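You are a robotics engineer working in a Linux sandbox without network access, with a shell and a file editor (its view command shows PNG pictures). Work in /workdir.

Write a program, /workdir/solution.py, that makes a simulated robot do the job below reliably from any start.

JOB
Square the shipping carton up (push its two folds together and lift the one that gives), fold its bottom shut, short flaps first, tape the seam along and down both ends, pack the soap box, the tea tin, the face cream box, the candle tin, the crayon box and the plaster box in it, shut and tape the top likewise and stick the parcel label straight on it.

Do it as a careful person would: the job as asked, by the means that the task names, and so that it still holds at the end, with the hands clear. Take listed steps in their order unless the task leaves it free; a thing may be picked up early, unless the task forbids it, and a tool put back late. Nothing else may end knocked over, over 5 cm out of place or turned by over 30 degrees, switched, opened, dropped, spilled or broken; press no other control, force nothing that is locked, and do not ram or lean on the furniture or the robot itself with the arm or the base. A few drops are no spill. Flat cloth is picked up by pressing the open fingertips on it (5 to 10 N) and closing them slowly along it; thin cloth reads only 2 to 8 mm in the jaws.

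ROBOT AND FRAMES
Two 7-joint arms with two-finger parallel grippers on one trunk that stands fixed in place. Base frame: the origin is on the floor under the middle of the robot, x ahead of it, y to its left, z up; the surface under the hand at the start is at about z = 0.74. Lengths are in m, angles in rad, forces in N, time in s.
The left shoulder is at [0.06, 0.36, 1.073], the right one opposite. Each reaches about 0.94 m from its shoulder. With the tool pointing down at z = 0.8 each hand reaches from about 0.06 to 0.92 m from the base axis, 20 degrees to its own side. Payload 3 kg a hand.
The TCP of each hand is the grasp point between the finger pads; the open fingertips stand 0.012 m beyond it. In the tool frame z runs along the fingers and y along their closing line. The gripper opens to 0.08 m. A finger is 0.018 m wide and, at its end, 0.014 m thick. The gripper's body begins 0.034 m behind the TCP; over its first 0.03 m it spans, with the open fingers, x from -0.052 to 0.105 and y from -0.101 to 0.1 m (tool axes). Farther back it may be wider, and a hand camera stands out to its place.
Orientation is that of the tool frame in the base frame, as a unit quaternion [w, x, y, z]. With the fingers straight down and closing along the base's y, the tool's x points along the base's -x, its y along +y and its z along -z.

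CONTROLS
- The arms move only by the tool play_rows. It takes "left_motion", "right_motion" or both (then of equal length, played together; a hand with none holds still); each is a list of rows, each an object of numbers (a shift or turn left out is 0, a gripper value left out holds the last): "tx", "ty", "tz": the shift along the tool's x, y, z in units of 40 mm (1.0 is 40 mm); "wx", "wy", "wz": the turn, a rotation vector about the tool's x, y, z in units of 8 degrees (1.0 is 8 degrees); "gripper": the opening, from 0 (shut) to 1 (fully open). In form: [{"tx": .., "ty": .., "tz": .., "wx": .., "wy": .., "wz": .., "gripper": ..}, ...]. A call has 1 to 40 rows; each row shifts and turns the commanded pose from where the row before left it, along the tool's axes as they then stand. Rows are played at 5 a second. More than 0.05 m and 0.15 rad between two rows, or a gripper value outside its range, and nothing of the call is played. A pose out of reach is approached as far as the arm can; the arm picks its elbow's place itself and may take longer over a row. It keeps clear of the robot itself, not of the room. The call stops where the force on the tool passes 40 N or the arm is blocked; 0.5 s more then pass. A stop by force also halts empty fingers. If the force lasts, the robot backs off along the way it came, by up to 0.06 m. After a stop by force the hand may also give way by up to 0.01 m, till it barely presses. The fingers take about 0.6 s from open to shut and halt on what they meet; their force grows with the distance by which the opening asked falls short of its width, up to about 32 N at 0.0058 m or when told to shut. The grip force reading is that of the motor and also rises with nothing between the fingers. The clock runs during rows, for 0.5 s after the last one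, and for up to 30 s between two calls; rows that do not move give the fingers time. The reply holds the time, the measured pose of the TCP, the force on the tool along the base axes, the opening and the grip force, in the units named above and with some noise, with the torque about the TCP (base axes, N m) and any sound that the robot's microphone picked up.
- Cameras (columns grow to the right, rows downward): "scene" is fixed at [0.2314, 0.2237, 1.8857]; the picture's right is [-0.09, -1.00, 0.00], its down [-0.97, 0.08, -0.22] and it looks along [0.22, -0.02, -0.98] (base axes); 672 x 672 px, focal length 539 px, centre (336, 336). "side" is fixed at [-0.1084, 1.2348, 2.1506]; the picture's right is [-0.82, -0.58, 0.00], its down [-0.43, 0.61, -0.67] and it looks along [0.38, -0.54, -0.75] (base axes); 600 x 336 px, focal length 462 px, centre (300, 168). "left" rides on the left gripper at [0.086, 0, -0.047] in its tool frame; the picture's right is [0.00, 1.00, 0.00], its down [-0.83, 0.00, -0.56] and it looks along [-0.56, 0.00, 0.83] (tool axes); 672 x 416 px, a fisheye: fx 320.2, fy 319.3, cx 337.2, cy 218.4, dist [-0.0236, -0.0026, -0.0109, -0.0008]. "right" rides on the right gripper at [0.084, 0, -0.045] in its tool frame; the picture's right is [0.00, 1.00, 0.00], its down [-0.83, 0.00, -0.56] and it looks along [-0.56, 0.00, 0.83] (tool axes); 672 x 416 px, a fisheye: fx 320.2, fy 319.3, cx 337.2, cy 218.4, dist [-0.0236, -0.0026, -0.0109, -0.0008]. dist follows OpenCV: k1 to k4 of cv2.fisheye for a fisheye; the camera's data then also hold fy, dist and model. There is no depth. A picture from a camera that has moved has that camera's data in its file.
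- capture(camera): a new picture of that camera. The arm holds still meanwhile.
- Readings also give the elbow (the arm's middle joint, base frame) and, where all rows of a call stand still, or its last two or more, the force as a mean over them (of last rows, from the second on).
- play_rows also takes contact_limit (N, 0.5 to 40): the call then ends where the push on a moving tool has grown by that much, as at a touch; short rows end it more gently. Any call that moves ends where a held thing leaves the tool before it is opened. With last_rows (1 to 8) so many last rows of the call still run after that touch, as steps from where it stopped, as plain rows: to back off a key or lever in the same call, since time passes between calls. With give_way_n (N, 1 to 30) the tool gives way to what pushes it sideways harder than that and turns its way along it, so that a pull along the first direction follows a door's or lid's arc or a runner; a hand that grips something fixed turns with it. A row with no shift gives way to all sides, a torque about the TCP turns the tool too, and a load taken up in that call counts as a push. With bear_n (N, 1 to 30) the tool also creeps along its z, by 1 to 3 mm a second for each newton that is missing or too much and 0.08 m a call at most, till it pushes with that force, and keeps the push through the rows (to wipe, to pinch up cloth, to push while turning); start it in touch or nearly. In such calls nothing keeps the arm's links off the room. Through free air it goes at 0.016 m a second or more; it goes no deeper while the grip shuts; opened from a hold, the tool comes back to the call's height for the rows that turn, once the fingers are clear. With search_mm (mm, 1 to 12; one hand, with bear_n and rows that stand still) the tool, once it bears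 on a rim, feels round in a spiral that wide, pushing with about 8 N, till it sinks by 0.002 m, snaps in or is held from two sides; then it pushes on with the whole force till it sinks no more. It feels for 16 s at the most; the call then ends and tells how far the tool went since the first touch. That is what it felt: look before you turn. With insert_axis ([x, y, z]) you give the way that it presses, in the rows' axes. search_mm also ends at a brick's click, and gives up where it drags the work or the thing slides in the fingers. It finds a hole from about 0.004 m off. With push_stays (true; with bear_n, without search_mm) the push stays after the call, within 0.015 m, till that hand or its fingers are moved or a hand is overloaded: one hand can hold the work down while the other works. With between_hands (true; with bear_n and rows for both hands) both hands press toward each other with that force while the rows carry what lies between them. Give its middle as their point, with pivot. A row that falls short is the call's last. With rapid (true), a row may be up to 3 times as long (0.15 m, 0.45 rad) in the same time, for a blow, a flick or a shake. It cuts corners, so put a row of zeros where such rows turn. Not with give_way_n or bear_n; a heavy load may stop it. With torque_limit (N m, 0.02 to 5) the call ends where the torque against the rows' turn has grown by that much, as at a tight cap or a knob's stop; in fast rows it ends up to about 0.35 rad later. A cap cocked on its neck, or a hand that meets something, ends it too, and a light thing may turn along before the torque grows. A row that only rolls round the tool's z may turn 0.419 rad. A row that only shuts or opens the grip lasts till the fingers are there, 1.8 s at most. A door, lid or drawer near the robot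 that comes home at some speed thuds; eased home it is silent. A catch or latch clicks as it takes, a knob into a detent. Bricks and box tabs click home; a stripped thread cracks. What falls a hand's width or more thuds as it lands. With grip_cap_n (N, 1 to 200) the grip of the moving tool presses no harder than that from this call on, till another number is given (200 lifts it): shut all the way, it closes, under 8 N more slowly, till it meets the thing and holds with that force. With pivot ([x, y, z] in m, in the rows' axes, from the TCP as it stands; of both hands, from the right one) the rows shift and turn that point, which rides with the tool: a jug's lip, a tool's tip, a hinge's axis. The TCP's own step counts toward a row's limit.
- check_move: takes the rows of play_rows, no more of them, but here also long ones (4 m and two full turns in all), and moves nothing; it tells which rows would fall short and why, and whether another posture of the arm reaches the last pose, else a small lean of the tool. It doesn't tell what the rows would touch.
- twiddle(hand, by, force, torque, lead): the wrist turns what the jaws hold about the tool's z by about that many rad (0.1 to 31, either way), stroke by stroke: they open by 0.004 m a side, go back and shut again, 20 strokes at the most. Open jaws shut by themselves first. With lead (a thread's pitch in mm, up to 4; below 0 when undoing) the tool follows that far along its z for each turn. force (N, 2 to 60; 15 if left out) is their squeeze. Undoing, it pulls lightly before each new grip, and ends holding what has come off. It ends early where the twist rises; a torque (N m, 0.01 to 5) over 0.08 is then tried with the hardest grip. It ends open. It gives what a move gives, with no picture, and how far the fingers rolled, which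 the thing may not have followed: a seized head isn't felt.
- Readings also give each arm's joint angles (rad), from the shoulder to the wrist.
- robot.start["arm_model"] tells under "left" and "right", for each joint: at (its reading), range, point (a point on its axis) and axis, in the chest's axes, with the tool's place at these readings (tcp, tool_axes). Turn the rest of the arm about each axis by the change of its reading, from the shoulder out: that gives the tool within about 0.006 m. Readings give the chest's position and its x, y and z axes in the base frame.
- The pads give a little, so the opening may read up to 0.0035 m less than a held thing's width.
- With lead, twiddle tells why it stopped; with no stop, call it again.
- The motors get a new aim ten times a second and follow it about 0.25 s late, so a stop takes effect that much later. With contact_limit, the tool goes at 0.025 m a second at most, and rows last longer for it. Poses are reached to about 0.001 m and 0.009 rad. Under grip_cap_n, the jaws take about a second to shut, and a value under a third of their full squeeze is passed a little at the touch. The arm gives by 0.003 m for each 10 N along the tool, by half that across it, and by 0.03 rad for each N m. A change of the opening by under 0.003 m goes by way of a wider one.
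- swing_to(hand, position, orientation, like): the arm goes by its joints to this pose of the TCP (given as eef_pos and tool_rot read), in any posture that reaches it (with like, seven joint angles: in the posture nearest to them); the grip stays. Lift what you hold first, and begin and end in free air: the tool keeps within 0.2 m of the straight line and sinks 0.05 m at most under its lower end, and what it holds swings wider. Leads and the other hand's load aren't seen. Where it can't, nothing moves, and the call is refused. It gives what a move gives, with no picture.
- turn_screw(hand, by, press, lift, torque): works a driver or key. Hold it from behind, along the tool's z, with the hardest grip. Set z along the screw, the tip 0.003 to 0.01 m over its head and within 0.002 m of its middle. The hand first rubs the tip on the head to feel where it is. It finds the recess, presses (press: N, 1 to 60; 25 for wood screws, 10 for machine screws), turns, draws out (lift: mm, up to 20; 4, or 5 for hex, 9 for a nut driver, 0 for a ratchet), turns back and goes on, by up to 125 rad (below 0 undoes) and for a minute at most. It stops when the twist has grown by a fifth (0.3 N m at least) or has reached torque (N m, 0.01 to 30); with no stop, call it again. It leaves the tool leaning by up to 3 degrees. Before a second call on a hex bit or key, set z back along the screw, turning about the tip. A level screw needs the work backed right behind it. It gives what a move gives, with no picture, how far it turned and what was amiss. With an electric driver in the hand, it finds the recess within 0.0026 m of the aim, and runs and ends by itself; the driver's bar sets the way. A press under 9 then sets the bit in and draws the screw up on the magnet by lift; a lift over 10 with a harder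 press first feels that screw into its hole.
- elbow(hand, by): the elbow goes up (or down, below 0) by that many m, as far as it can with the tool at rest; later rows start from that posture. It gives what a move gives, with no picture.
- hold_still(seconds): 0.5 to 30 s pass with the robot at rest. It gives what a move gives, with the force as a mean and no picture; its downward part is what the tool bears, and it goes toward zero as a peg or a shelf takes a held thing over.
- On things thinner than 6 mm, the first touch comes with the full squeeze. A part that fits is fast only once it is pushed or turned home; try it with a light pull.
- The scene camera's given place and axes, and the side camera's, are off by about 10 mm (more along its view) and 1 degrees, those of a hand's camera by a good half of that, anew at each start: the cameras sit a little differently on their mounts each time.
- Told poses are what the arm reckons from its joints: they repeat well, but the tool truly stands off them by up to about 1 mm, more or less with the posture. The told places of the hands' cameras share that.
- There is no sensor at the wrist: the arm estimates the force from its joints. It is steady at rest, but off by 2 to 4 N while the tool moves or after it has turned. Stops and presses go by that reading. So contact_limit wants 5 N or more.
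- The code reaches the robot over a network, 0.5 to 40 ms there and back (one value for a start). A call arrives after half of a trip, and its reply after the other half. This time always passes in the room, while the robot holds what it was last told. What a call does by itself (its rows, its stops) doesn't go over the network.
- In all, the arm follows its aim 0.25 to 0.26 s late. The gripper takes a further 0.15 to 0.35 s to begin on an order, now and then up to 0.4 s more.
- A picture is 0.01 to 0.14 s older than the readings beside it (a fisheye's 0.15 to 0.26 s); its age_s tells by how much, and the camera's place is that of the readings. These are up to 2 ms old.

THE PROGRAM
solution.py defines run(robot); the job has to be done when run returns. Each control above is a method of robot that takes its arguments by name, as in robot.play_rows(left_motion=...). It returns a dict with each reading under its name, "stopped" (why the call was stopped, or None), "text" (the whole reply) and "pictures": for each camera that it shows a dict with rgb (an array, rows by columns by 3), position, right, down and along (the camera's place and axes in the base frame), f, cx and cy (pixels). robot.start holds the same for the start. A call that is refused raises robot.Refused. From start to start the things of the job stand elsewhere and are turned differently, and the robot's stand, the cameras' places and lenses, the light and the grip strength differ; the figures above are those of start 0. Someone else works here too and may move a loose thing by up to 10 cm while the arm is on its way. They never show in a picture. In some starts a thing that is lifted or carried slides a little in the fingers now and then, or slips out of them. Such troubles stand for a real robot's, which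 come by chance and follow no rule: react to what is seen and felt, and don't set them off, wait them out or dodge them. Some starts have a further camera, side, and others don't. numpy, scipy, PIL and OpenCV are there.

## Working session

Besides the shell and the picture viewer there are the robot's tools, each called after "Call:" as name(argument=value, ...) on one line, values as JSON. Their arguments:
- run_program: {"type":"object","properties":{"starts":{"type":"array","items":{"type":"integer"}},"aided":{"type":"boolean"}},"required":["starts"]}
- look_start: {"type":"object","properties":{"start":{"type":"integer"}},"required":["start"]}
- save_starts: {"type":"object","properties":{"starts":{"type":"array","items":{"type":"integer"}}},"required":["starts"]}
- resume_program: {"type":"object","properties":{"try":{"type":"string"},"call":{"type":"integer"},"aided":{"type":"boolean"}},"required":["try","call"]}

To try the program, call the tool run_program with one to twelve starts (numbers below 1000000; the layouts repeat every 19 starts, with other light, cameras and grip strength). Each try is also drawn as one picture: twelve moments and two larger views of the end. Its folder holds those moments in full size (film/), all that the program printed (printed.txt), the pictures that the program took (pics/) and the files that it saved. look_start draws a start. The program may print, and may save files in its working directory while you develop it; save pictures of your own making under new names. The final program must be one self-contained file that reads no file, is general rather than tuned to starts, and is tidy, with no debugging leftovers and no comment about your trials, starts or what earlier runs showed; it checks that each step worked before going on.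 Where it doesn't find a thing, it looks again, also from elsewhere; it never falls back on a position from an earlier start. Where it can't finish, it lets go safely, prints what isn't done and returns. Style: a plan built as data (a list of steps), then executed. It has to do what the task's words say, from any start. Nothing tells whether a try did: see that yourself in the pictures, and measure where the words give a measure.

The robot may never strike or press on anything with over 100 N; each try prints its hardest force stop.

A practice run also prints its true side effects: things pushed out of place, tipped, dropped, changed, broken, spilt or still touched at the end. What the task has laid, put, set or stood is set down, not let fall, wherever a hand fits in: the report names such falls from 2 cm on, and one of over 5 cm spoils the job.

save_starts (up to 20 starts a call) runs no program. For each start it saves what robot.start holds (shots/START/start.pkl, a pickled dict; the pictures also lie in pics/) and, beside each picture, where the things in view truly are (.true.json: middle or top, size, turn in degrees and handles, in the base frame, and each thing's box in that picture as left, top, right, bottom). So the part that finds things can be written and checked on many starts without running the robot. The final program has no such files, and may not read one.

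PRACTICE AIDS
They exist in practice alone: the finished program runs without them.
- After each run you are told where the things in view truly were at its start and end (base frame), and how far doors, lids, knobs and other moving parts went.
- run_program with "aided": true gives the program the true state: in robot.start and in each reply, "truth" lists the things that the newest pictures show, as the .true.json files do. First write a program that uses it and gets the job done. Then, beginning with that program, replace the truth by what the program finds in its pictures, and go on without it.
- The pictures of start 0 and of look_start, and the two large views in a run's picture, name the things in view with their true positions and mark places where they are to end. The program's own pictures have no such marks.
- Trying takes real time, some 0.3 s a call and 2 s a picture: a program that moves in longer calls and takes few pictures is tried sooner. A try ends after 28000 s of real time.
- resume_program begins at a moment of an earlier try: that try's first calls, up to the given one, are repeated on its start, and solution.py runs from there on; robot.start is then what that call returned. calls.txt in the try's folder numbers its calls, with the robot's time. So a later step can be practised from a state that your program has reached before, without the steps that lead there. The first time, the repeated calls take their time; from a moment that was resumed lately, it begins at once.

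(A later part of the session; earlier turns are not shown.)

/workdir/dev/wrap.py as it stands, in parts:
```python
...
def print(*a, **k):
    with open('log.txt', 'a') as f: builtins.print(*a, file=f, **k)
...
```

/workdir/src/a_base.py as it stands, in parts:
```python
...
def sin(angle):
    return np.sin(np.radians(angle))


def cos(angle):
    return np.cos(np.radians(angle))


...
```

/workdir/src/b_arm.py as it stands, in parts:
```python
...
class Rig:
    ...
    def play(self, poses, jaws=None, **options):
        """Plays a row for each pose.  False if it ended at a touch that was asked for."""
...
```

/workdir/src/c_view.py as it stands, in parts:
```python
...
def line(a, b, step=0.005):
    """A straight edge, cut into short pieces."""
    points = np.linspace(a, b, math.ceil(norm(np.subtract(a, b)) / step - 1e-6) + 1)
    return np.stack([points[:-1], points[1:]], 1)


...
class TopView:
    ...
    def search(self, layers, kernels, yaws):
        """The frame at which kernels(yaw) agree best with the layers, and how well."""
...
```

```bash
cd /workdir; cp -r src bak/src_1750; for d in runs/082*; do echo -n "${d:14} n=$(grep -c ANCHOR $d/log.txt) big: "; grep ANCHOR $d/log.txt | awk '$3>0.05{printf "%s %s m%s; ", $2,$3,$5}'; echo; done; dev/lg 082_start1011 24 24 | head -22 | cut -c1-190;  dev/lg 082_start1011 16 17 | grep WAY
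```

```text
1007 n=7 big: left 0.06 m0.28; 
1009 n=6 big: 
1010 n=5 big: 
1011 n=13 big: 
1012 n=8 big: 
1013 n=3 big: 
1014 n=63 big: right 0.06 m0.52; right 0.11 m0.34; right 0.06 m0.43; right 0.06 m0.46; right 0.06 m0.46; right 0.08 m0.46; 
68 n=6 big: 
--- 082_start1011
== 24 set the top's short flaps upright (call 346,cpu 102,17:13)
WAY right 2.13 swings 0
TROUBLE gather:1998>bend:1986
Trouble in the step 'set the top's short flaps upright': the right arm finds no clear way
 #348 play1 t=577.1 L(.567,-.002,.939) F(2,-1,-2) o66.3 | 
 #349 play9 t=579.4 L(.568,-.002,1.070) F(0,-1,-3) o66.3 R(.456,-.174,1.125) F(-1,5,-3) o80.1 d(-1,-2,0) | 
 #350 play5 t=581.7 L(.492,.164,1.054) F(-0,3,-1) o66.3 R(.492,-.113,1.054) F(-4,3,-2) o80.1 d(-0,-2,-0) | 
CARTON (.573,.030,-7) sk -1 [-48 -46 -46 -46] moved [3. 0.] err [-1. 2.] 0 0 1
== 24 set the top's short flaps upright (call 353,cpu 106,17:14)
WAY right .58 swings 0
 #354 play8 t=589.9 L(.318,.055,.929) F(0,1,-2) o80.1 R(.818,-.002,.934) F(-3,4,-2) o80.1 d(-8,-6,4) | 
ANCHOR right .00 margin .35
WAY right .91 swings 0
TROUBLE gather:1998>bend:1986
Trouble in the step 'set the top's short flaps upright': the right arm finds no clear way
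 #358 play9 t=593.4 L(.318,.055,.976) F(-0,1,-4) o80.1 d(-0,-1,-94) R(.816,-.003,.964) F(-1,4,-2) o80.1 d(-2,-1,-106) | 
WAY right .04 swings 2 [ .3 1.2 .2 .4 .1 1.3 -1.2] [ .5 -.2 -0. 2.5 .3 .6 -.7]
 #359 play5 t=595.1 L(.494,.166,1.055) F(-2,1,-3) o80.1 | 
 #360 play1 t=595.8 R(.816,-.003,.964) F(-2,4,-1) o80.1 | 
 #361 swin t=599.2 R(.639,-.029,1.149) F(-2,3,-2) o80.1 | 
 #362 swin t=601.2 R(.493,-.108,1.054) F(-2,3,-1) o80.1 | 
WAY left .03 swings 1 [-.6 -.5 .9 2.5 .8 .9 -1.3] [ .5 .3 -.1 2. 0. .9 .2]
```

```bash
cd /workdir; dev/lg 082_start1014 3 3 | head -36 | grep -v "^WAY\|swin" | cut -c1-170; dev/lg 082_start1014 7 10 | grep -n "FALLEN\|^GUN\|Trouble in" | cut -c1-150 | head -60
```

```text
--- 082_start1014
== 3 square the carton up (call 32,cpu 27,16:56)
 #33 play5 t=58.6 L(.448,.303,.784) F(0,-0,1) o30.4 R(.505,-.099,.798) F(-1,2,1) o80.0 | 
 #34 play2 t=59.8 L(.447,.303,.766) F(0,2,2) o30.4 R(.505,-.099,.775) F(-2,-0,2) o80.0 d(0,-2,2) | STOP stopped in row 2 (right hand): the force on the tool passed its li
TROUBLE square:1835>go:484
Trouble in the step 'square the carton up': stopped in row 2 (right hand): the force on the tool passed its limit at 40 N
 #36 play1 t=61.0 L(.447,.303,.766) F(0,1,2) o40.3 | 
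 #37 play13 t=64.1 L(.447,.303,.967) F(2,1,0) o40.3 R(.506,-.100,.976) F(-0,2,-1) o80.0 | 
== 3 square the carton up (call 49,cpu 31,16:57)
 #50 play5 t=81.2 L(.448,.302,.783) F(2,1,1) o29.8 R(.499,-.098,.799) F(-1,1,1) o79.7 | 
 #51 play2 t=82.1 L(.448,.303,.765) F(1,1,1) o29.8 R(.500,-.098,.774) F(-4,3,4) o79.7 | 
 #52 play15 t=85.7 L(.450,.288,.754) F(-2,14,0) o29.8 d(-0,4,1) R(.499,-.091,.767) F(4,-13,-0) o80.0 d(3,-6,-0) | bluet=453,-219,769,1,0 
 #53 play18 t=89.8 R(.495,-.049,.874) F(1,-12,8) o80.0 d(3,-4,3) | lw=42 
 #55 play8 t=93.4 R(.499,-.097,.791) F(1,-0,-2) o79.7 | lw=10 C=467,154,742,-83,0 
 #56 play18 t=97.7 L(.453,.296,.758) F(0,2,-0) o29.8 d(3,4,4) R(.486,.048,.931) F(0,-2,1) o80.0 d(8,-13,12) | lw=87 C=471,137,742,-83,0 STOP stopped in row 18 (right hand
 #57 play9 t=100.0 R(.493,-.009,.989) F(-1,-1,-0) o79.7 d(-0,2,-1) | lw=22 C=468,162,742,-83,0 
TROUBLE square:1849>go:484
Trouble in the step 'square the carton up': stopped in row 18 (right hand): the force on the tool passed its limit at 40 N
 #59 play1 t=101.2 L(.453,.296,.757) F(1,0,-0) o39.7 | 
 #60 play13 t=104.4 L(.452,.293,.957) F(-0,1,-1) o39.7 d(-1,-3,-1) R(.493,-.010,1.069) F(0,-1,-0) o79.7 | 
 #61 play7 t=106.5 L(.412,.262,1.066) F(1,-0,-2) o39.7 d(-1,-4,-1) R(.370,-.025,1.066) F(-2,1,-2) o79.7 d(-1,1,-1) | 
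ANCHOR left .05 margin .36
 #63 play1 t=108.0 L(.413,.266,1.067) F(1,1,-1) o39.7 R(.370,-.025,1.066) F(-0,3,-3) o79.7 | 
CARTON (.427,.083,-83) sk 67 [0 0 0 0] moved [58. 0.] err [-0. 5.] 0 -1 0
== 3 square the carton up (call 66,cpu 35,16:58)
 #67 play7 t=115.8 L(.451,.309,.923) F(2,0,-0) o29.8 R(.497,-.081,.839) F(1,0,-0) o79.7 d(-2,4,-3) | 
ANCHOR right .00 margin .69
 #69 play1 t=117.3 L(.451,.309,.923) F(2,-0,-0) o29.8 R(.499,-.085,.842) F(2,-2,-1) o79.7 | 
 #70 play10 t=119.8 L(.451,.308,.765) F(1,0,-0) o29.8 R(.499,-.084,.817) F(1,0,-1) o79.7 | 
 #71 play15 t=123.3 L(.453,.290,.754) F(-0,1,0) o29.8 R(.499,-.085,.811) F(-1,-0,0) o79.7 | lw=20 C=468,160,742,-83,0 
 #72 play17 t=127.3 L(.452,.298,.754) F(-0,3,2) o29.8 R(.480,.067,.919) F(0,-5,4) o80.0 | lw=101 C=473,121,742,-83,0 
 #73 play3 t=128.4 L(.446,.348,.852) F(0,1,-1) o29.8 | C=472,126,742,-83,0 
 #74 play3 t=129.5 L(.512,.376,.963) F(-1,1,1) o29.8 | 
 #75 play8 t=131.6 R(.469,.159,.883) F(0,-0,2) o79.7 | C=470,146,742,-83,0 
10:Trouble in the step 'fold the bottom's long flaps': stopped in row 6 (left hand): the force on the tool passed its limit at 40 N
35:GUN (.456,-.216,1) err [3. 3.] 0
47:Trouble in the step 'start the tape on the bottom's far end': stopped in row 8 (right hand): the held thing left the tool; the commanded pose is no
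58:GUN False
60:Trouble in the step 'take the tape gun': the tape gun does not lie in its place
74:FALLEN (.590,.061,-95) [-.79 -.22 .57 1.18] err [ 248. 266. -278.] [-69. 25. -91.] [.25]
92:FALLEN (.748,.179,-138) [ .36 -.93 -0. .77] err [-0. -1. -0.] [-35. 3. -4.] [.25]
122:FALLEN (.739,.231,-140) [ .36 -.93 0. .77] err [ 1. -1. 1.] [-39. 5. -3.] [.21]
152:FALLEN (.739,.231,-140) [ .36 -.93 0. .77] err [-0. -1. -1.] [-8. -0. -3.] [.28]
187:FALLEN (.726,.284,-141) [ .36 -.93 -0. .77] err [ 1. -3. 0.] [-34. 4. -3.] [.2]
212:FALLEN (.726,.284,-141) [ .36 -.93 -0. .77] err [ 4. -4. -1.] [-36. 4. -3.] [.21]
247:FALLEN (.751,.237,-137) [ .36 -.93 -0. .77] err [-2. -2. 3.] [-39. -2. 1.] [.22]
261:FALLEN (.751,.237,-137) [ .36 -.93 -0. .77] err [ 3. -6. -3.] [-29. 4. -2.] [.26]
303:FALLEN (.751,.243,-135) [ .36 -.93 -0. .77] err [-1. 1. 1.] [-39. -3. -1.] [.22]
330:FALLEN (.751,.243,-135) [ .36 -.93 -0. .77] err [ 3. -1. -3.] [-1. -1. -1.] [.29]
359:Trouble in the step 'see that the bottom is shut': the fallen tape gun does not come free
369:FALLEN (.723,.294,-135) [ .36 -.93 0. .77] err [ 2. -4. -0.] [-34. 4. -3.] [.2]
405:FALLEN (.723,.294,-135) [ .36 -.93 0. .77] err [ 2. -5. -0.] [-35. 4. -2.] [.22]
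436:FALLEN (.749,.247,-132) [ .36 -.93 0. .77] err [-1. -2. 4.] [-39. -3. 1.] [.23]
462:FALLEN (.749,.247,-132) [ .36 -.93 0. .77] err [-0. -3. -1.] [-32. 2. -2.] [.24]
498:FALLEN (.731,.274,-134) [ .36 -.93 0. .77] err [-0. -5. -0.] [-35. 4. -2.] [.21]
539:FALLEN (.731,.274,-134) [ .36 -.93 0. .77] err [-0. -5. -0.] [-35. 4. -2.] [.21]
549:Trouble in the step 'see that the bottom is shut': an arm does not get to its work
565:FALLEN (.731,.274,-134) [ .36 -.93 0. .77] err [ 1. -2. 1.] [-35. 5. -2.] [.21]
570:FALLEN (.731,.274,-134) [ .36 -.93 0. .77] err [-2. 0. -2.] [-0. -0. -0.] [.27]
603:FALLEN (.770,.232,-134) [ .36 -.93 -0. .77] err [0. 1. 3.] [-36. -2. -1.] [.24]
637:FALLEN (.770,.232,-134) [ .36 -.93 -0. .77] err [ 3. -1. -2.] [-2. -1. -0.] [.3]
674:FALLEN (.734,.270,-136) [ .36 -.93 0. .77] err [-1. -3. -0.] [-36. 3. -2.] [.21]
679:FALLEN (.734,.270,-136) [ .36 -.93 0. .77] err [ 2. -1. -3.] [-2. -1. -0.] [.28]
720:FALLEN (.775,.231,-136) [ .36 -.93 -0. .77] err [ 2. -0. 1.] [-34. -1. -2.] [.24]
738:FALLEN (.775,.231,-136) [ .36 -.93 -0. .77] err [ 3. -1. -4.] [-2. -1. -1.] [.26]
768:FALLEN (.741,.268,-138) [ .36 -.93 0. .77] err [ 1. -5. -0.] [-38. 3. -2.] [.21]
773:FALLEN (.741,.268,-138) [ .36 -.93 0. .77] err [ 5. -4. -0.] [-25. 3. -2.] [.24]
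777:Trouble in the step 'see that the bottom is shut': the right arm does not reach
792:FALLEN (.741,.268,-138) [ .36 -.93 0. .77] err [-0. -0. 2.] [-35. 0. -1.] [.21]
797:FALLEN (.741,.268,-138) [ .36 -.93 0. .77] err [ 1. 3. -4.] [-4. -1. -3.] [.26]
801:Trouble in the step 'see that the bottom is shut': the right arm does not reach
815:Trouble in the step 'see that the bottom is shut': a long flap is still open
837:GUN False
839:Trouble in the step 'take the tape gun': the tape gun does not lie in its place
852:Trouble in the step 'see that the bottom is shut': a long flap is still open
```

```bash
cd /workdir
awk '/^== 11 /{n++} n==1' runs/082_start1012/log.txt | awk '/^== 12 /{exit} 1' | sed -e 's/\([^0-9]\)0\.\([0-9]\)/\1.\2/g; s/t=[0-9.]* //' | cut -c1-170; grep "^TAPE" runs/082*/log.txt | sed 's/runs.082_start//; s/.log.txt:TAPE//'; grep -B1 -A12 "#44[0-1] " runs/082_start1012/log.txt | sed -e 's/\([^0-9]\)0\.\([0-9]\)/\1.\2/g; s/t=[0-9.]* //' | cut -c1-170 | head -16
```

```text
== 11 tape the bottom's seam and near end (call 121, cpu 70, 17:03)
  #122 play1 R(.655,.095,1.141) F(-2,-1,-7) o22.0 M.2 |  
  #123 play1 R(.655,.095,1.141) F(0,0,-4) o22.0 M.1 |  
  #124 play2 R(.655,.095,1.139) F(1,0,4) o22.0 M.1 d(0,1,4) |  heard: rip 
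  #125 play3 R(.637,.095,1.139) F(2,0,2) o22.0 M.1 d(1,0,3) |  heard: rip 
  #126 play5 R(.640,.095,1.104) F(-0,2,-0) o22.0 M.4 | bluet@r=36,-0,-15,17,-13 heard: rip 
  #127 play2 L(.457,.086,.961) F(0,-2,1) o59.8 |  
  #128 play12 L(.507,.153,.975) F(1,-1,-0) o79.6 |  
  #129 play2 L(.506,.153,.949) F(1,1,1) o79.6 |  
  #130 play1 L(.506,.153,.949) F(-1,-0,-0) o79.6 |  
  #131 play2 L(.506,.152,.944) F(-1,-1,5) o79.6 |  
  #132 play2 L(.506,.153,.944) F(-3,0,12) o79.6 d(-0,-0,5) |  
  #133 play2 L(.506,.153,.944) F(-5,-0,17) o79.6 d(0,-0,7) |  
  #134 play1 L(.506,.153,.944) F(-5,0,20) o79.6 d(0,-0,8) |  
  #135 play22 R(.259,.096,1.097) F(2,0,-2) o22.0 M.2 |  heard: rip, rip, rip 
  #136 play15 R(.228,.097,1.012) F(-2,-0,-2) o25.9 M.9 | bluet@r=35,6,-14,5,-14 heard: snap, rip 
  #137 play8 R(.289,.096,1.063) F(-0,-0,-3) o26.3 M.6 |  heard: snap 
  #138 play5 R(.298,.096,1.164) F(1,0,-2) o24.5 M.1 | bluet@r=33,5,-15,9,-12 
  #139 play3 L(.507,.213,1.024) F(1,-1,-1) o79.6 | C=507,172,876,-179,90 
1007 [] 0001488888899999 888889999989 9978888887670000
1007 [] 2222122222333344 999999999888 9997898788878788
1009 [] 0000024444444444 999999999999 8888778787740000
1009 [] 6776654444444455 999999999888 7797798778997797
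1010 [] 0000013333333444 999999999999 0887877777786100
1010 [] 3333333333334444 999999999998 9888887778888867
1011 [] 0000124334334444 999999999999 0998888888886000
1012 ['near end'] 0000355420000000 999999999999 9989988888761000
1012 [] 0000233344444444 999999999999 9987788686751000
1012 ['near end', 'far end'] 4444445410000000 999999999999 0000000048887788
1012 [] 4444444444444444 999999999998 9887000068878676
1013 [] 0000255555666678 999999999989 5888888889860000
1013 [] 1111111121222222 999999998888 2988888889999888
68 [] 0001333333334444 999999999999 8777877887610000
68 [] 4454433333344444 999999999898 8988887778888888
  #439 play6 L(.655,.093,.957) F(1,-1,0) o79.9 R(.372,.101,.959) F(2,-1,1) o79.9 | ltf=62 rtf=63 
  #440 play6 L(.438,.238,1.054) F(-0,-2,1) o79.9 R(.436,-.042,1.055) F(0,0,1) o79.9 |  
  #441 hold L(.438,.238,1.054) F(0,-1,1) o79.9 R(.436,-.041,1.055) F(1,1,2) o79.9 |  
CARTON (.514,.098,-1) sk -1 [ 64  64 -14 -14] moved [1. 0.] err [-0.  3.] 0 0 2
== 27 fold the top's long flaps (call 443, cpu 129, 17:20)
  #444 play19 L(.512,.078,.968) F(-4,-3,2) o79.9 R(.591,-.063,.958) F(3,0,4) o.0 |  
  #445 play6 L(.513,.088,.859) F(-4,-6,5) o79.9 R(.591,-.039,.941) F(4,1,3) o.0 | ltf=88 rtf=88 
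  #446 play10 R(.592,.056,.912) F(4,-1,6) o.0 | btf=45 
  #447 play3 L(.514,.117,.978) F(-3,-3,3) o79.9 | ltf=86 
  #448 play5 R(.593,.077,.868) F(3,-0,8) o.0 d(1,1,7) | btf=87 STOP stopped in row 5 (right hand): the force on the tool passed its limit at 40 N (the readings are from a
TROUBLE fold_long:2023>go:484
Trouble in the step 'fold the top's long flaps': stopped in row 5 (right hand): the force on the tool passed its limit at 40 N (the readings are from after the stop); the
  #450 play1 R(.593,.077,.868) F(5,0,7) o9.0 | btf=90 rtf=90 soapb=597,55,761,-92,0 crayon=423,57,757,-88,0 
  #451 play13 L(.514,.119,1.069) F(-3,-4,1) o79.9 R(.592,.076,1.066) F(4,0,4) o10.1 d(-1,-1,-3) | btf=45 rtf=88 C=512,185,792,0,90 soapb=598,60,761,-90,0 teati=602,140,76
  #452 play19 L(.437,.238,1.053) F(1,-0,1) o79.9 R(.434,-.041,1.051) F(2,2,2) o10.1 d(-1,-1,-3) |  
```

```bash
cd /workdir; cat > dev/tapes.py <<'P'
import re,glob,sys,math
for f in sorted(sum((glob.glob(f'/workdir/runs/{a}*/log.txt') for a in sys.argv[1:]),[])):
    err=None; g=''; rows=[]; C=None; step=0
    for l in open(f):
        m=re.match(r'== (\d+) (.*)',l)
        if m: step=m[2]
        m=re.search(r'bluet@r=(\S+)',l)
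        if m: g=m[1]
        m=re.search(r' C=(-?\d+),(-?\d+),\d+,(-?\d+)',l)
        if m: x,y,a=map(int,m.groups()); C=(x+87*math.sin(math.radians(a)),y-87*math.cos(math.radians(a)),(a+90)%180-90)
        if l.startswith('CARTON') and 'see that' in step:
            m=re.search(r'err \[\s*(\S+)\s+(\S+)\]',l); err=m and (int(float(m[1])),int(float(m[2]))); rows=[]
        m=re.search(r'play(\d+) t=\S+ R\((\S+?),(\S+?),(\S+?)\) F\((.*?)\) o(\S+) M(\S+)',l)
        if m and C and ('start the' in step and m[1] in('10',) and float(m[2])*1000-C[0]>200 or 'seam and' in step and m[1]=='15'):
            a=math.radians(C[2]); rel=(float(m[2])*1000-C[0])*math.cos(a)+(float(m[3])*1000-C[1])*math.sin(a)
            rows.append(f'{rel:.0f} z{m[4][2:]} o{m[6]} g{g.rsplit(",",3)[0]},{g.split(",")[3]}')
        if l.startswith('TAPE'):
            t=l.split()[-3:]; print(f[14:-8].replace('_start',':'),err,' | '.join(rows[-2:]),t[0][3:],t[2][:12])
P
python3 dev/tapes.py 082 072 071_start6; awk '/#497 /{p=1} p' runs/082_start1012/log.txt | awk '/^== 32 /{exit} 1' | grep -v "hold\|^WAY\|^TROUB\|^Troub" | sed -e 's/\([^0-9]\)0\.\([0-9]\)/\1.\2/g; s/t=[0-9.]* //' | cut -c1-150 | grep -v "^  #5[34][0-9] play[12] L"
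```

```text
071:60 (1, -3) 277 z020 o21.9 g39,0,17 | -282 z011 o25.1 g36,6,7 0023333333333 588787777874
071:60 (2, -4) 280 z938 o21.9 g40,-0,16 | -277 z927 o25.8 g38,8,7 3333334444444 888887878988
071:64 (-1, -2) 277 z019 o22.0 g41,-0,17 | -282 z012 o25.2 g36,5,7 0134555666667 887778778786
071:64 (0, -2) 279 z938 o22.0 g41,-0,18 | -275 z928 o25.9 g39,7,6 1101112222233 888878888888
071:67 (0, -5) 277 z019 o22.0 g39,-0,17 | -284 z010 o24.2 g39,6,10 0123344444455 888889888862
071:67 (1, -5) 279 z937 o22.0 g41,-0,17 | -279 z925 o24.9 g40,7,9 2222333333344 988778888988
072:56 (-2, 2) 277 z021 o21.8 g41,-1,17 | -280 z012 o25.0 g38,6,9 0158898999999 688777878888
072:56 (0, 1) 282 z938 o21.8 g43,-0,17 | -271 z926 o25.7 g41,9,6 3222222233334 588878887878
072:57 (1, -1) 278 z019 o21.8 g40,0,17 | -278 z011 o25.6 g36,7,6 0279999999999 987888788776
072:57 (2, -1) 281 z936 o21.8 g41,-0,17 | -274 z928 o26.0 g36,8,5 1123333444556 998888878889
072:59 (-1, -1) 277 z019 o21.8 g35,0,17 | -289 z013 o24.6 g32,6,8 0244444444454 887878777860
072:59 (-1, -2) 279 z936 o21.8 g39,-0,17 | -283 z931 o24.3 g38,5,10 7654455455555 988888779999
072:60 (0, -3) 277 z018 o21.9 g40,-0,17 | -279 z011 o25.3 g37,6,7 0123334433344 987777778774
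072:60 (0, -3) 280 z937 o21.9 g37,-0,17 | -280 z930 o25.1 g35,6,7 4333334444444 887778777999
072:63 (-1, -2) 276 z019 o22.0 g40,0,17 | -283 z010 o25.0 g36,7,8 0244555566677 878787888884
072:63 (-1, -2) 279 z937 o22.0 g42,0,17 | -274 z926 o25.4 g40,8,7 1111222233334 988778877888
082:1007 (-1, 0) 277 z018 o21.9 g42,-0,17 | -281 z011 o24.8 g39,6,9 1488888899999 997888888767
082:1007 (0, -1) 279 z937 o21.9 g42,-1,17 | -278 z927 o24.8 g40,7,8 2122222333344 999789878887
082:1009 (1, -2) 279 z019 o21.8 g41,-0,18 | -277 z012 o26.0 g36,7,5 0024444444444 888877878774
082:1009 (1, -3) 281 z936 o21.8 g39,0,17 | -277 z928 o26.2 g35,8,4 6654444444455 779779877899
082:1010 (0, -2) 277 z019 o22.0 g38,0,17 | -284 z013 o25.9 g33,5,5 0013333333444 088787777778
082:1010 (1, -2) 280 z938 o22.0 g40,-0,17 | -277 z928 o26.3 g35,7,3 3333333334444 988888777888
082:1011 (-1, 0) 275 z018 o21.8 g40,-0,17 | -286 z011 o24.2 g39,4,9 0124334334444 099888888888
082:1012 (-1, 0) 277 z019 o22.0 g39,-0,18 | -280 z012 o25.9 g35,6,5 0355420000000 998998888876
082:1012 (0, 1) 278 z019 o22.0 g38,-1,17 | -280 z012 o25.9 g34,7,4 0233344444444 998778868675
082:1012 (0, 0) 279 z936 o22.0 g38,-0,18 | -278 z929 o26.3 g33,7,3 4445410000000 000000004888
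082:1012 (1, 0) 280 z938 o22.0 g39,0,17 | -277 z929 o26.3 g34,7,4 4444444444444 988700006887
082:1013 (-2, -1) 274 z019 o21.9 g42,0,17 | -286 z011 o24.0 g41,5,10 0255555666678 588888888986
082:1013 (0, -3) 281 z935 o21.9 g41,1,17 | -280 z926 o24.3 g40,5,9 1111121222222 298888888999
082:68 (-1, -3) 278 z018 o22.0 g41,0,17 | -283 z010 o24.5 g38,6,8 1333333334444 877787788761
082:68 (1, -4) 280 z936 o22.0 g42,-0,17 | -277 z926 o25.0 g41,7,9 4433333344444 898888777888
  #497 play18 R(.592,-.104,1.059) F(0,0,-3) o.0 d(-80,-75,-1) | ftf=88 heard: thud STOP stopped in row 11 (right hand): the held thing left the tool; 
  #498 play1 L(.454,.082,.860) F(-0,4,5) o60.1 d(1,-1,11) | btf=88 STOP stopped in row 1 (left hand): the force on the tool passed its limit at 40 N (
  #500 play1 R(.590,-.103,1.060) F(0,0,-3) o14.0 |  
  #501 play1 R(.590,-.103,1.071) F(-0,0,-2) o14.0 d(-2,1,1) |  
== 28 see that the top is shut (call 501, cpu 140, 17:24)
  #502 play14 R(.534,-.087,1.056) F(4,0,0) o14.0 d(-2,-0,0) |  
CARTON (.515,.084,3) sk 0 [90 90 90 90] moved [0. 0.] err [0. 0.] 1 1 2
== 29 take the tape gun (call 504, cpu 140, 17:24)
  #505 play11 R(.585,-.133,.925) F(1,-1,-1) o45.0 d(-2,1,1) |  
GUN (.482,-.194,10)
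  #508 play4 R(.520,-.187,.805) F(0,-1,-1) o45.0 d(-2,0,1) | bluet=481,-198,769,10,0 
  #509 play2 R(.520,-.186,.754) F(-1,1,0) o45.0 |  
  #510 play1 R(.520,-.186,.755) F(-1,0,2) o22.0 M.1 | bluet@r=41,1,-14,16,-14 
  #511 play3 R(.520,-.186,.864) F(-2,-0,-5) o22.0 M.2 | bluet@r=37,0,-22,17,-3 
== 30 start the tape on the top's far end (call 511, cpu 141, 17:24)
  #512 play3 R(.519,-.187,.964) F(1,-0,-5) o22.0 M.6 d(-2,-0,-0) |  
  #513 swin R(.673,-.027,1.159) F(-2,2,-8) o22.0 M-.1 |  
  #514 play3 R(.673,-.027,1.059) F(-2,1,-7) o22.0 M-.3 |  
  #515 swin R(.673,-.027,1.059) F(-2,0,-7) o22.0 M-.2 |  
ANCHOR right .00 margin .66
  #516 play10 R(.673,-.020,1.004) F(0,1,-9) o22.0 M-.0 | bluet@r=38,-0,-18,17,-8 
  #517 play1 R(.673,-.014,1.004) F(-2,0,-8) o22.0 M.0 | bluet@r=38,-0,-14,18,-13 
  #518 play10 R(.792,.112,.936) F(-2,0,-9) o22.0 M-.2 |  
  #519 play28 R(.662,.106,1.058) F(-2,1,-8) o22.0 M.3 | bluet@r=36,0,-15,17,-13 heard: rip, snap, rip 
== 31 tape the top's seam and near end (call 519, cpu 143, 17:26)
  #520 play1 R(.662,.106,1.058) F(-2,1,-7) o22.0 M.2 |  
  #521 play1 R(.662,.106,1.058) F(0,-0,-3) o22.0 M.1 |  
  #522 play2 R(.662,.106,1.056) F(1,1,5) o22.0 M.1 d(1,1,3) | btf=90 ftf=90 heard: snap, rip 
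  #523 play3 R(.645,.105,1.056) F(1,-0,7) o22.0 M.1 d(1,0,3) |  heard: rip 
  #524 play5 R(.646,.105,1.020) F(-1,-0,3) o22.0 M.4 |  heard: rip 
  #525 play2 L(.454,.082,.887) F(-2,1,-2) o60.1 d(0,0,-2) |  
  #526 play12 L(.511,.156,.889) F(-0,0,-0) o79.9 d(-0,-0,-3) |  
  #527 swin L(.511,.156,.889) F(0,1,-0) o79.9 |  
ANCHOR left .00 margin .59
  #528 play1 L(.511,.156,.892) F(1,1,-2) o79.9 |  
  #529 play2 L(.511,.157,.866) F(2,2,-0) o79.9 |  
  #534 play21 R(.267,.087,1.014) F(1,-1,0) o22.0 M.3 |  heard: rip, rip, rip 
  #535 play15 R(.236,.086,.929) F(-1,-1,1) o26.3 M.9 | bluet@r=33,7,-15,3,-14 heard: snap, rip, snap, rip 
  #536 play8 R(.297,.089,.980) F(-2,-1,-0) o26.6 M.8 |  heard: snap 
  #537 play5 R(.306,.089,1.081) F(1,-0,-2) o24.1 M.3 | bluet@r=32,3,-15,9,-13 
  #538 play3 L(.509,.217,.942) F(-0,-1,1) o79.9 | candle=511,122,760,-81,0 
```

```bash
cd /workdir; cat > dev/sounds.py <<'P'
import re,glob,sys
for f in sorted(sum((glob.glob(f'/workdir/runs/{a}*/log.txt') for a in sys.argv[1:]),[])):
    step=''; out=[]; line=[]
    for l in open(f):
        m=re.match(r'== (\d+) (.*)',l)
        if m:
            step=m[2]
            if 'start the' in step: out=[]
        m=re.search(r'play(\d+) .*heard: ([a-z, ]*)',l)
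        if m and ('start the' in step or 'seam and' in step):
            s=''.join(w.strip()[0] for w in m[2].split(',')); n=int(m[1])
            out.append({28:f'C[{s}]',15:f'D[{s}]',8:f'X[{s}]'}.get(n,s))
        if l.startswith('TAPE'): line.append(''.join(out)); out=[]
    if out: line.append(''.join(out))
    if line: print(f[14:-8].replace('_start',':'),'  '.join(line))
P
python3 dev/sounds.py 082 072 071 070 069
```

```text
069:55 C[rrr]rrrrrD[r]X[s]  C[rsrsrr]rrrrrrD[r]X[s]
069:65 C[rr]rrrrrrD[r]X[s]  C[rsrsrr]rrrrrrD[rsr]X[s]
069:66 C[rrr]rrrrrD[r]X[s]  C[rrr]rrrrrD[rr]X[srsrs]
069:67 C[rrr]rrrrrD[r]X[s]  C[rrr]rrrrrD[rsr]X[s]
070:54 C[rr]rrrrrrD[r]X[s]  C[rrr]rrrrrD[rsr]X[s]
070:55 C[rr]rrrrrD[r]s
070:68 C[rr]rrrrrrD[r]X[s]  C[rrr]rrrrrD[r]X[srsrs]
070:69 C[rr]rrrrrrD[r]X[s]  C[rrr]rrrrD[rsr]X[s]
070:70 C[rr]rrrrrrD[r]X[s]  C[rr]rrrrrrD[rsr]X[s]
070:71 C[rr]rrrrrrD[r]X[s]  C[rsrrr]rrrrrD[rsr]X[s]
070:72 C[rr]rrrrrrD[r]X[s]  C[rrr]rrrrD[rsr]X[s]
071:55 C[rr]rrrrrrD[r]X[s]  C[rsrr]rrrrrrD[r]X[s]
071:58 C[rr]rrrrrrD[r]X[s]  C[rr]rrrrrrD[rsr]X[s]
071:59 C[rr]rrrrrrD[r]X[s]  C[rr]rrrrrrD[r]X[srsrs]
071:60 C[rr]rrrrrrD[r]X[s]  C[rrr]rrrrrrrD[rsr]X[s]
071:64 C[rr]rrrrrrD[r]X[s]  C[rr]rrrrrD[rsr]X[s]
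071:67 C[rr]rrrrrrD[r]X[s]  C[rrr]rrrrD[rsr]X[s]
072:56 C[rr]rrrrrrD[r]X[s]  C[rrr]rrrrrrrrD[rsr]X[s]
072:57 C[rr]rrrrrrD[r]X[s]  C[rr]rrrrrD[rsr]X[s]
072:59 C[rrr]rrrrrD[r]X[s]  C[rrr]rrrrrD[r]X[s]
072:60 C[rr]rrrrrrD[r]X[s]  C[rsrsrrr]rrrrrD[rsr]X[s]
072:63 C[rrr]rrrrrD[r]X[s]  C[rrr]rrrrD[rsr]X[s]
082:1007 C[rr]rrrrrD[r]X[s]  C[rrr]rrrrD[rsr]X[s]
082:1009 C[rr]rrrrrrD[r]X[s]  C[rsrsrr]rrrrrrD[rsr]X[s]
082:1010 C[rr]rrrrrrD[r]X[s]  C[rr]rrrrrrD[rsr]X[s]
082:1011 C[rr]rrrrrrD[r]X[s]
082:1012 C[rr]rrrrrrD[sr]X[s]  C[rr]rrrrrrrD[r]X[s]  C[rsr]srrrrrrD[srsr]X[s]  C[rsrsr]rrrrrrD[rsr]X[s]
082:1013 C[rrr]rrrrD[r]X[s]  C[rr]rrrrrrD[r]X[srs]
082:68 C[rr]rrrrrrD[r]X[s]  C[rrr]rrrrD[rsr]X[s]
```

```bash
cd /workdir; wc -l src/*.py; cat src/g_poses.py
```

```text
   217 src/a_base.py
   508 src/b_arm.py
   296 src/c_view.py
   273 src/d_find.py
    33 src/e_room.py
    23 src/f_eyes.py
   192 src/g_poses.py
  1056 src/h_job.py
  2598 total


# ---------------------------------------------------------------------------- the hands' poses
# Each is given in the frame of the thing worked on; side is -1 or 1 along the axis in question.


def fingertip(point, facing, x=0.0, y=0.0):
    """The pose that has the spot (x, y) of the plane through the fingertips' ends at point."""
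    return pose(point) @ facing @ shift(-x, -y, -TIP)


def drag_pose(hand, flat, slant):
    """In the base frame: a hand with its fingertips on the flat carton, on a line that slants to its length.

    It leans to its own side, the more so if the other hand is ahead of it or behind it; the left
    one also leans away from a shoulder that is near, and the right one toward one that is far.
    """
    own, row = own_side(hand), flat @ shift(0.07) @ turn(Z, slant)
    point = apply(row, (-0.105, 0, 0.011) if hand == "left" else (0.105, 0, FLAT_TOP))
    outward = np.interp(point[0], (0.40, 0.52, 0.62, 0.74), (20, 0, 0, 0) if hand == "left" else (0, 0, 0, -15))
    facing = turn(Y, outward) @ turn(X, -(15 + 10 * row[0, 0] ** 2) * own) @ axes(-Z, own * Y)
    return fingertip(point, facing, x=FINGER_WIDTH / 2, y=own * FINGER)


def stop_pose(press):
    """The left hand, with the edges of its fingertips against the lower layer of the left fold."""
    return fingertip((press - LENGTH / 2, 0, 0.0028), turn(Y, -10) @ DOWN, x=-FINGER_WIDTH / 2)


def drift(angle):
    """How far the left hand's body has shifted the carton, once the left wall has risen against it."""
    return np.interp(angle, (55, 90), (0, 0.021))


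def raise_pose(angle, under=None, press=None):
    """The right hand, when the short walls stand at angle.

    The outer finger pushes and lifts the right fold, with its tip this far under the crease;
    the inner fingertip bears on the top once that is over 0.0104.
    """
    if under is None:
        under = np.interp(angle, (20, 80, 92), (0.007, 0.0104, 0.0135))
    if press is None:
        press = np.interp(angle, (2, 8, 20, 40, 88, 100), (0.004, 0.011, 0.009, 0.005, 0.005, 0.002))
    beyond = max(CARD * sin(angle) - 0.001, 0) * (under > CARD) - under * min(cos(angle), 0) / sin(angle)
    point = (LENGTH / 2 + drift(angle) + WIDTH * cos(angle) + beyond - press, 0, CARD + WIDTH * sin(angle) - under)
    return fingertip(point, turn(Y, 10) @ axes(-Z, -Y), y=-OPEN / 2)


def squeeze_pose(side, half, swing):
    """Open fingertips on a wall; both hands swing about the x axis to tumble the carton."""
    facing = turn(X, swing) @ turn(Y, 40 * side) @ axes(-Z, side * X)
    return fingertip(side * half * X, facing, x=-FINGER_WIDTH / 2)


def flap_point(flaps, side, angle, radius, outside=0.0):
    """A point on the middle line of a flap that is folded inward by angle."""
    out = side * flaps.out
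    return (out * (flaps.hinge - radius * sin(angle) + outside * cos(angle))
            + Z * (flaps.height + radius * cos(angle) + outside * sin(angle)))


def nudge_point(flaps, side, angle, radius):
    """Where the tip of an upright finger is that holds a flap at angle from outside."""
    if angle >= 0:
        return flap_point(flaps, side, angle, radius, CARD / 2)
    return flap_point(flaps, side, angle, flaps.length, CARD / 2) - (flaps.length - radius) * Z


def bend_pose(hand, flaps, side, angle, inward):
    """An open hand whose inner finger folds a flap inward, or draws it outward.

    At a short flap it leans to its own side, and turns its camera clear of the long flap there.
    """
    own = own_side(hand)
    facing = turn(X, -18 * own) @ turn(Z, -8 * own * side) @ axes(-Z, own * Y) if flaps is SHORT else DOWN
    if inward:
        point = nudge_point(flaps, side, angle, np.interp(angle, (0, 60, 90, 135), (0.058, 0.04, 0.032, 0.036)))
        finger = OPEN / 2 + np.interp(angle, (85, 100), (FINGER, 0))
    else:
        point, finger = flap_point(flaps, side, angle, 0.055, -CARD / 2), OPEN / 2
    return fingertip(point + 0.045 * X * (flaps is LONG), facing,
                     y=-side * math.copysign(finger, facing[:3, 1] @ flaps.out))


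def pin_pose():
    """The left hand, leaning away, with a finger on the end of each short flap."""
    return fingertip((0, -0.01, -0.002), turn(X, -35) @ axes(-Z, -Y), x=-FINGER_WIDTH / 2)


def push_pose(angle):
    """The shut right hand, leaning, on the edge and at last on the face of the right long flap."""
    lower = -0.005 if angle <= 45 else 0.0145
    return fingertip(flap_point(LONG, -1, angle, 0.079 - lower, CARD / 2) + 0.078 * X,
                     turn(X, 45 - 0.6 * min(angle, 0)) @ axes(-Z, X), y=lower) @ turn(Z, 30)


def hold_pose(angle):
    """The open left hand folds the left long flap with one finger, and ends with one on each flap."""
    finger = np.interp(angle, (75, 90), (0.03, 0.03 + FINGER / 2))
    radius = np.interp(angle, (0, 60), (0.062, 0.05))
    along, lean = (np.interp(angle, (30, 80), ends) for ends in ((-0.04, -0.052), (18, 0)))
    return fingertip(nudge_point(LONG, 1, angle, radius) + along * X, turn(Y, lean) @ DOWN, -FINGER_WIDTH / 2, finger)


def brace_pose():
    """The left hand, leaning away, on the far flap beside the tape's track."""
    return fingertip((0, 0.072, CARD / 2), turn(X, -40) @ axes(-Z, Y), x=FINGER_WIDTH / 2)


GUN_GRIP = shift(0.04, 0, -0.015) @ DOWN
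GUN_SHAPE = np.array(beads((-0.045, 0, 0), (0.06, 0, 0), 0.02) + beads((0.18, -0.01, 0), ROLLER, 0.026)
                     + [(*point, 0.028) for point in disc(ROLL * (1, 1, 0), 0.03)[::6]])
GUN_STRAIGHT = placed(inv(GUN_GRIP), GUN_SHAPE)
GUN_SAGGING = np.concatenate([GUN_STRAIGHT, placed(turn(Y, 28), GUN_STRAIGHT)])


def gun_pose(x, z, lean, wring=0):
    """The right hand when the gun's roller is at (x, 0, z) and it leans toward -x, the way it runs.

    Wringing the hand further than the gun can follow presses the roller on a wall.
    """
    return shift(x, 0, z) @ turn(Y, -lean) @ axes(-Y, -Z) @ pose(-ROLLER) @ GUN_GRIP @ turn(Z, -wring)


def gun_track(*stations):
    return np.array([gun_pose(*station) for station in stations])


# Swinging the gun's side against the right wall undoes any sag in the fingers.
GUN_STRAIGHTEN = np.array([shift(y=-WIDTH / 2 - CARD - 0.029 - gap) @ gun_pose(x, z, -12) @ turn(Y, -swing)
                           for gap, x, z, swing in ((0.015, 0.08, 0.03, 36), (0.015, 0.08, -0.025, 36),
                                                    (0.008, 0.08, -0.025, 4), (0.002, 0.08, -0.025, 0),
                                                    (0.012, 0.08, -0.025, 0), (0.012, 0.155, -0.025, 0))])
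TAPE_APPROACH = gun_track((0.155, -0.028, -20), (0.142, -0.053, -34))
TAPE_CLIMB = gun_track((0.134, -0.053, -35, -6), (0.134, -0.015, -30, -7), (0.134, -0.002, -12, -6),
                       (0.132, 0.009, 0, -2), (0.126, 0.017, 0), (0.115, 0.018, 0))
TAPE_TOUCH, TAPE_ONSET = gun_track((0.115, 0.0137, 0), (0.097, 0.0105, 0))
TAPE_FAR_HALF = gun_track((0.08, 0.0105, -8), (0.05, 0.0105, -17), (0.02, 0.0105, -25))
TAPE_NEAR_HALF = gun_track(*((0.02 - 0.147 * k, 0.010, 72 * k - 25) for k in sweep(0.08, 1, 0.08)))
TAPE_DESCENT = gun_track((-0.139, 0.004, 49), (-0.142, -0.008, 53), (-0.138, -0.016, 55, 1), (-0.135, -0.022, 55, 4),
                         (-0.135, -0.036, 55, 9), (-0.135, -0.056, 55, 13))
TAPE_CUT = gun_track((-0.135, -0.056, 45, 13), (-0.138, -0.053, 37, 13), (-0.140, -0.050, 32, 13))
TAPE_CUT_HARDER = gun_track((-0.137, -0.050, 27, 15), (-0.133, -0.054, 22, 15), (-0.128, -0.060, 22, 15))
TAPE_LEAVE = gun_track((-0.16, -0.05, 32, 9), (-0.165, 0.04, 22, 6))
TAPE_TRACK = np.concatenate([GUN_STRAIGHTEN, TAPE_APPROACH, TAPE_CLIMB, TAPE_FAR_HALF, TAPE_NEAR_HALF,
                             TAPE_DESCENT, TAPE_CUT, TAPE_LEAVE])


def rescue(gun, home, lean, spin):
    """The right hand's paths that take a fallen gun up and lay it at home, and its shape in the tool's frame.

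    Held lightly by its end, the gun swings down in the fingers, and can be laid over on either face.
    """
    flip = 180 * (gun[2, 2] < 0)
    grip = gun @ shift(-0.04) @ turn(X, flip) @ turn(Y, -lean) @ DOWN @ turn(Z, spin)
    stations = [(0.19, 0.34), (0.19, 0.293), *((0.155 - 0.294 * cos(a), 0.294 * sin(a)) for a in sweep(90, 35, 11)),
                (-0.04, 0.05), (-0.04, 0.028)]
    return ([grip @ shift(z=-0.06), grip, level(*grip[:3, 3] + 0.31 * Z, yaw_of(gun) + spin) @ DOWN],
            [home @ shift(x, 0, z + TABLE - GUN_HEIGHT) @ turn(Y, -100 * z) @ DOWN @ turn(Z, spin + flip)
             for x, z in stations],
            placed(turn(Z, spin + flip) @ turn(Y, -90) @ shift(0.04), GUN_SHAPE))


def scoop_pose(x, z, opening=0.0):
    """The right hand at the label's near end, with the tip of its lower finger's pad at (x, 0, z)."""
    return fingertip((x, 0, z), turn(Y, 50) @ axes(X, Y), y=-opening / 2)


# The lower finger lifts the label's end, so that the jaws shut clear of the feeder's lip.
LABEL_JAWS, LABEL_RAISED = 0.03, 0.016
LABEL_SCOOP = np.array([scoop_pose(x, z, LABEL_JAWS) for x, z in (
    (-0.09, 0.05), (-0.09, -0.011), (-0.051, -0.012), (-0.046, 0.004), (-0.11, 0.07), (-0.11, 0.13))])
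LABEL_PINCH, LABEL_PLACE = scoop_pose(-0.038, 0.003), shift(0, -0.043, CARD / 2)


def look_pose(target, bearing, slope, distance):
    """The hand whose camera faces along bearing and slope, and has the target above its fingers."""
    facing = turn(Z, bearing) @ turn(Y, slope - 64) @ DOWN
    eye = target - distance * vec(cos(bearing) * cos(slope), sin(bearing) * cos(slope), -sin(slope))
    return pose(eye) @ facing @ shift(-0.085, 0, 0.046)


def item_pose(item, x, z, lean=0):
    """The left hand over an item's line in the carton: x and lean toward its end, z above the floor.

    The hand fills the carton's length, so it keeps near the middle, and is pitched so that its
    camera clears the left wall.
    """
    across, pitch = (0.030, 26) if item.side > 0 else (-0.029, -3)
    return (shift(x * item.row, across, FLOOR - UPRIGHT_RIM + z) @ turn(Y, -lean * item.row)
            @ turn(X, pitch) @ axes(-Z, Y))
```

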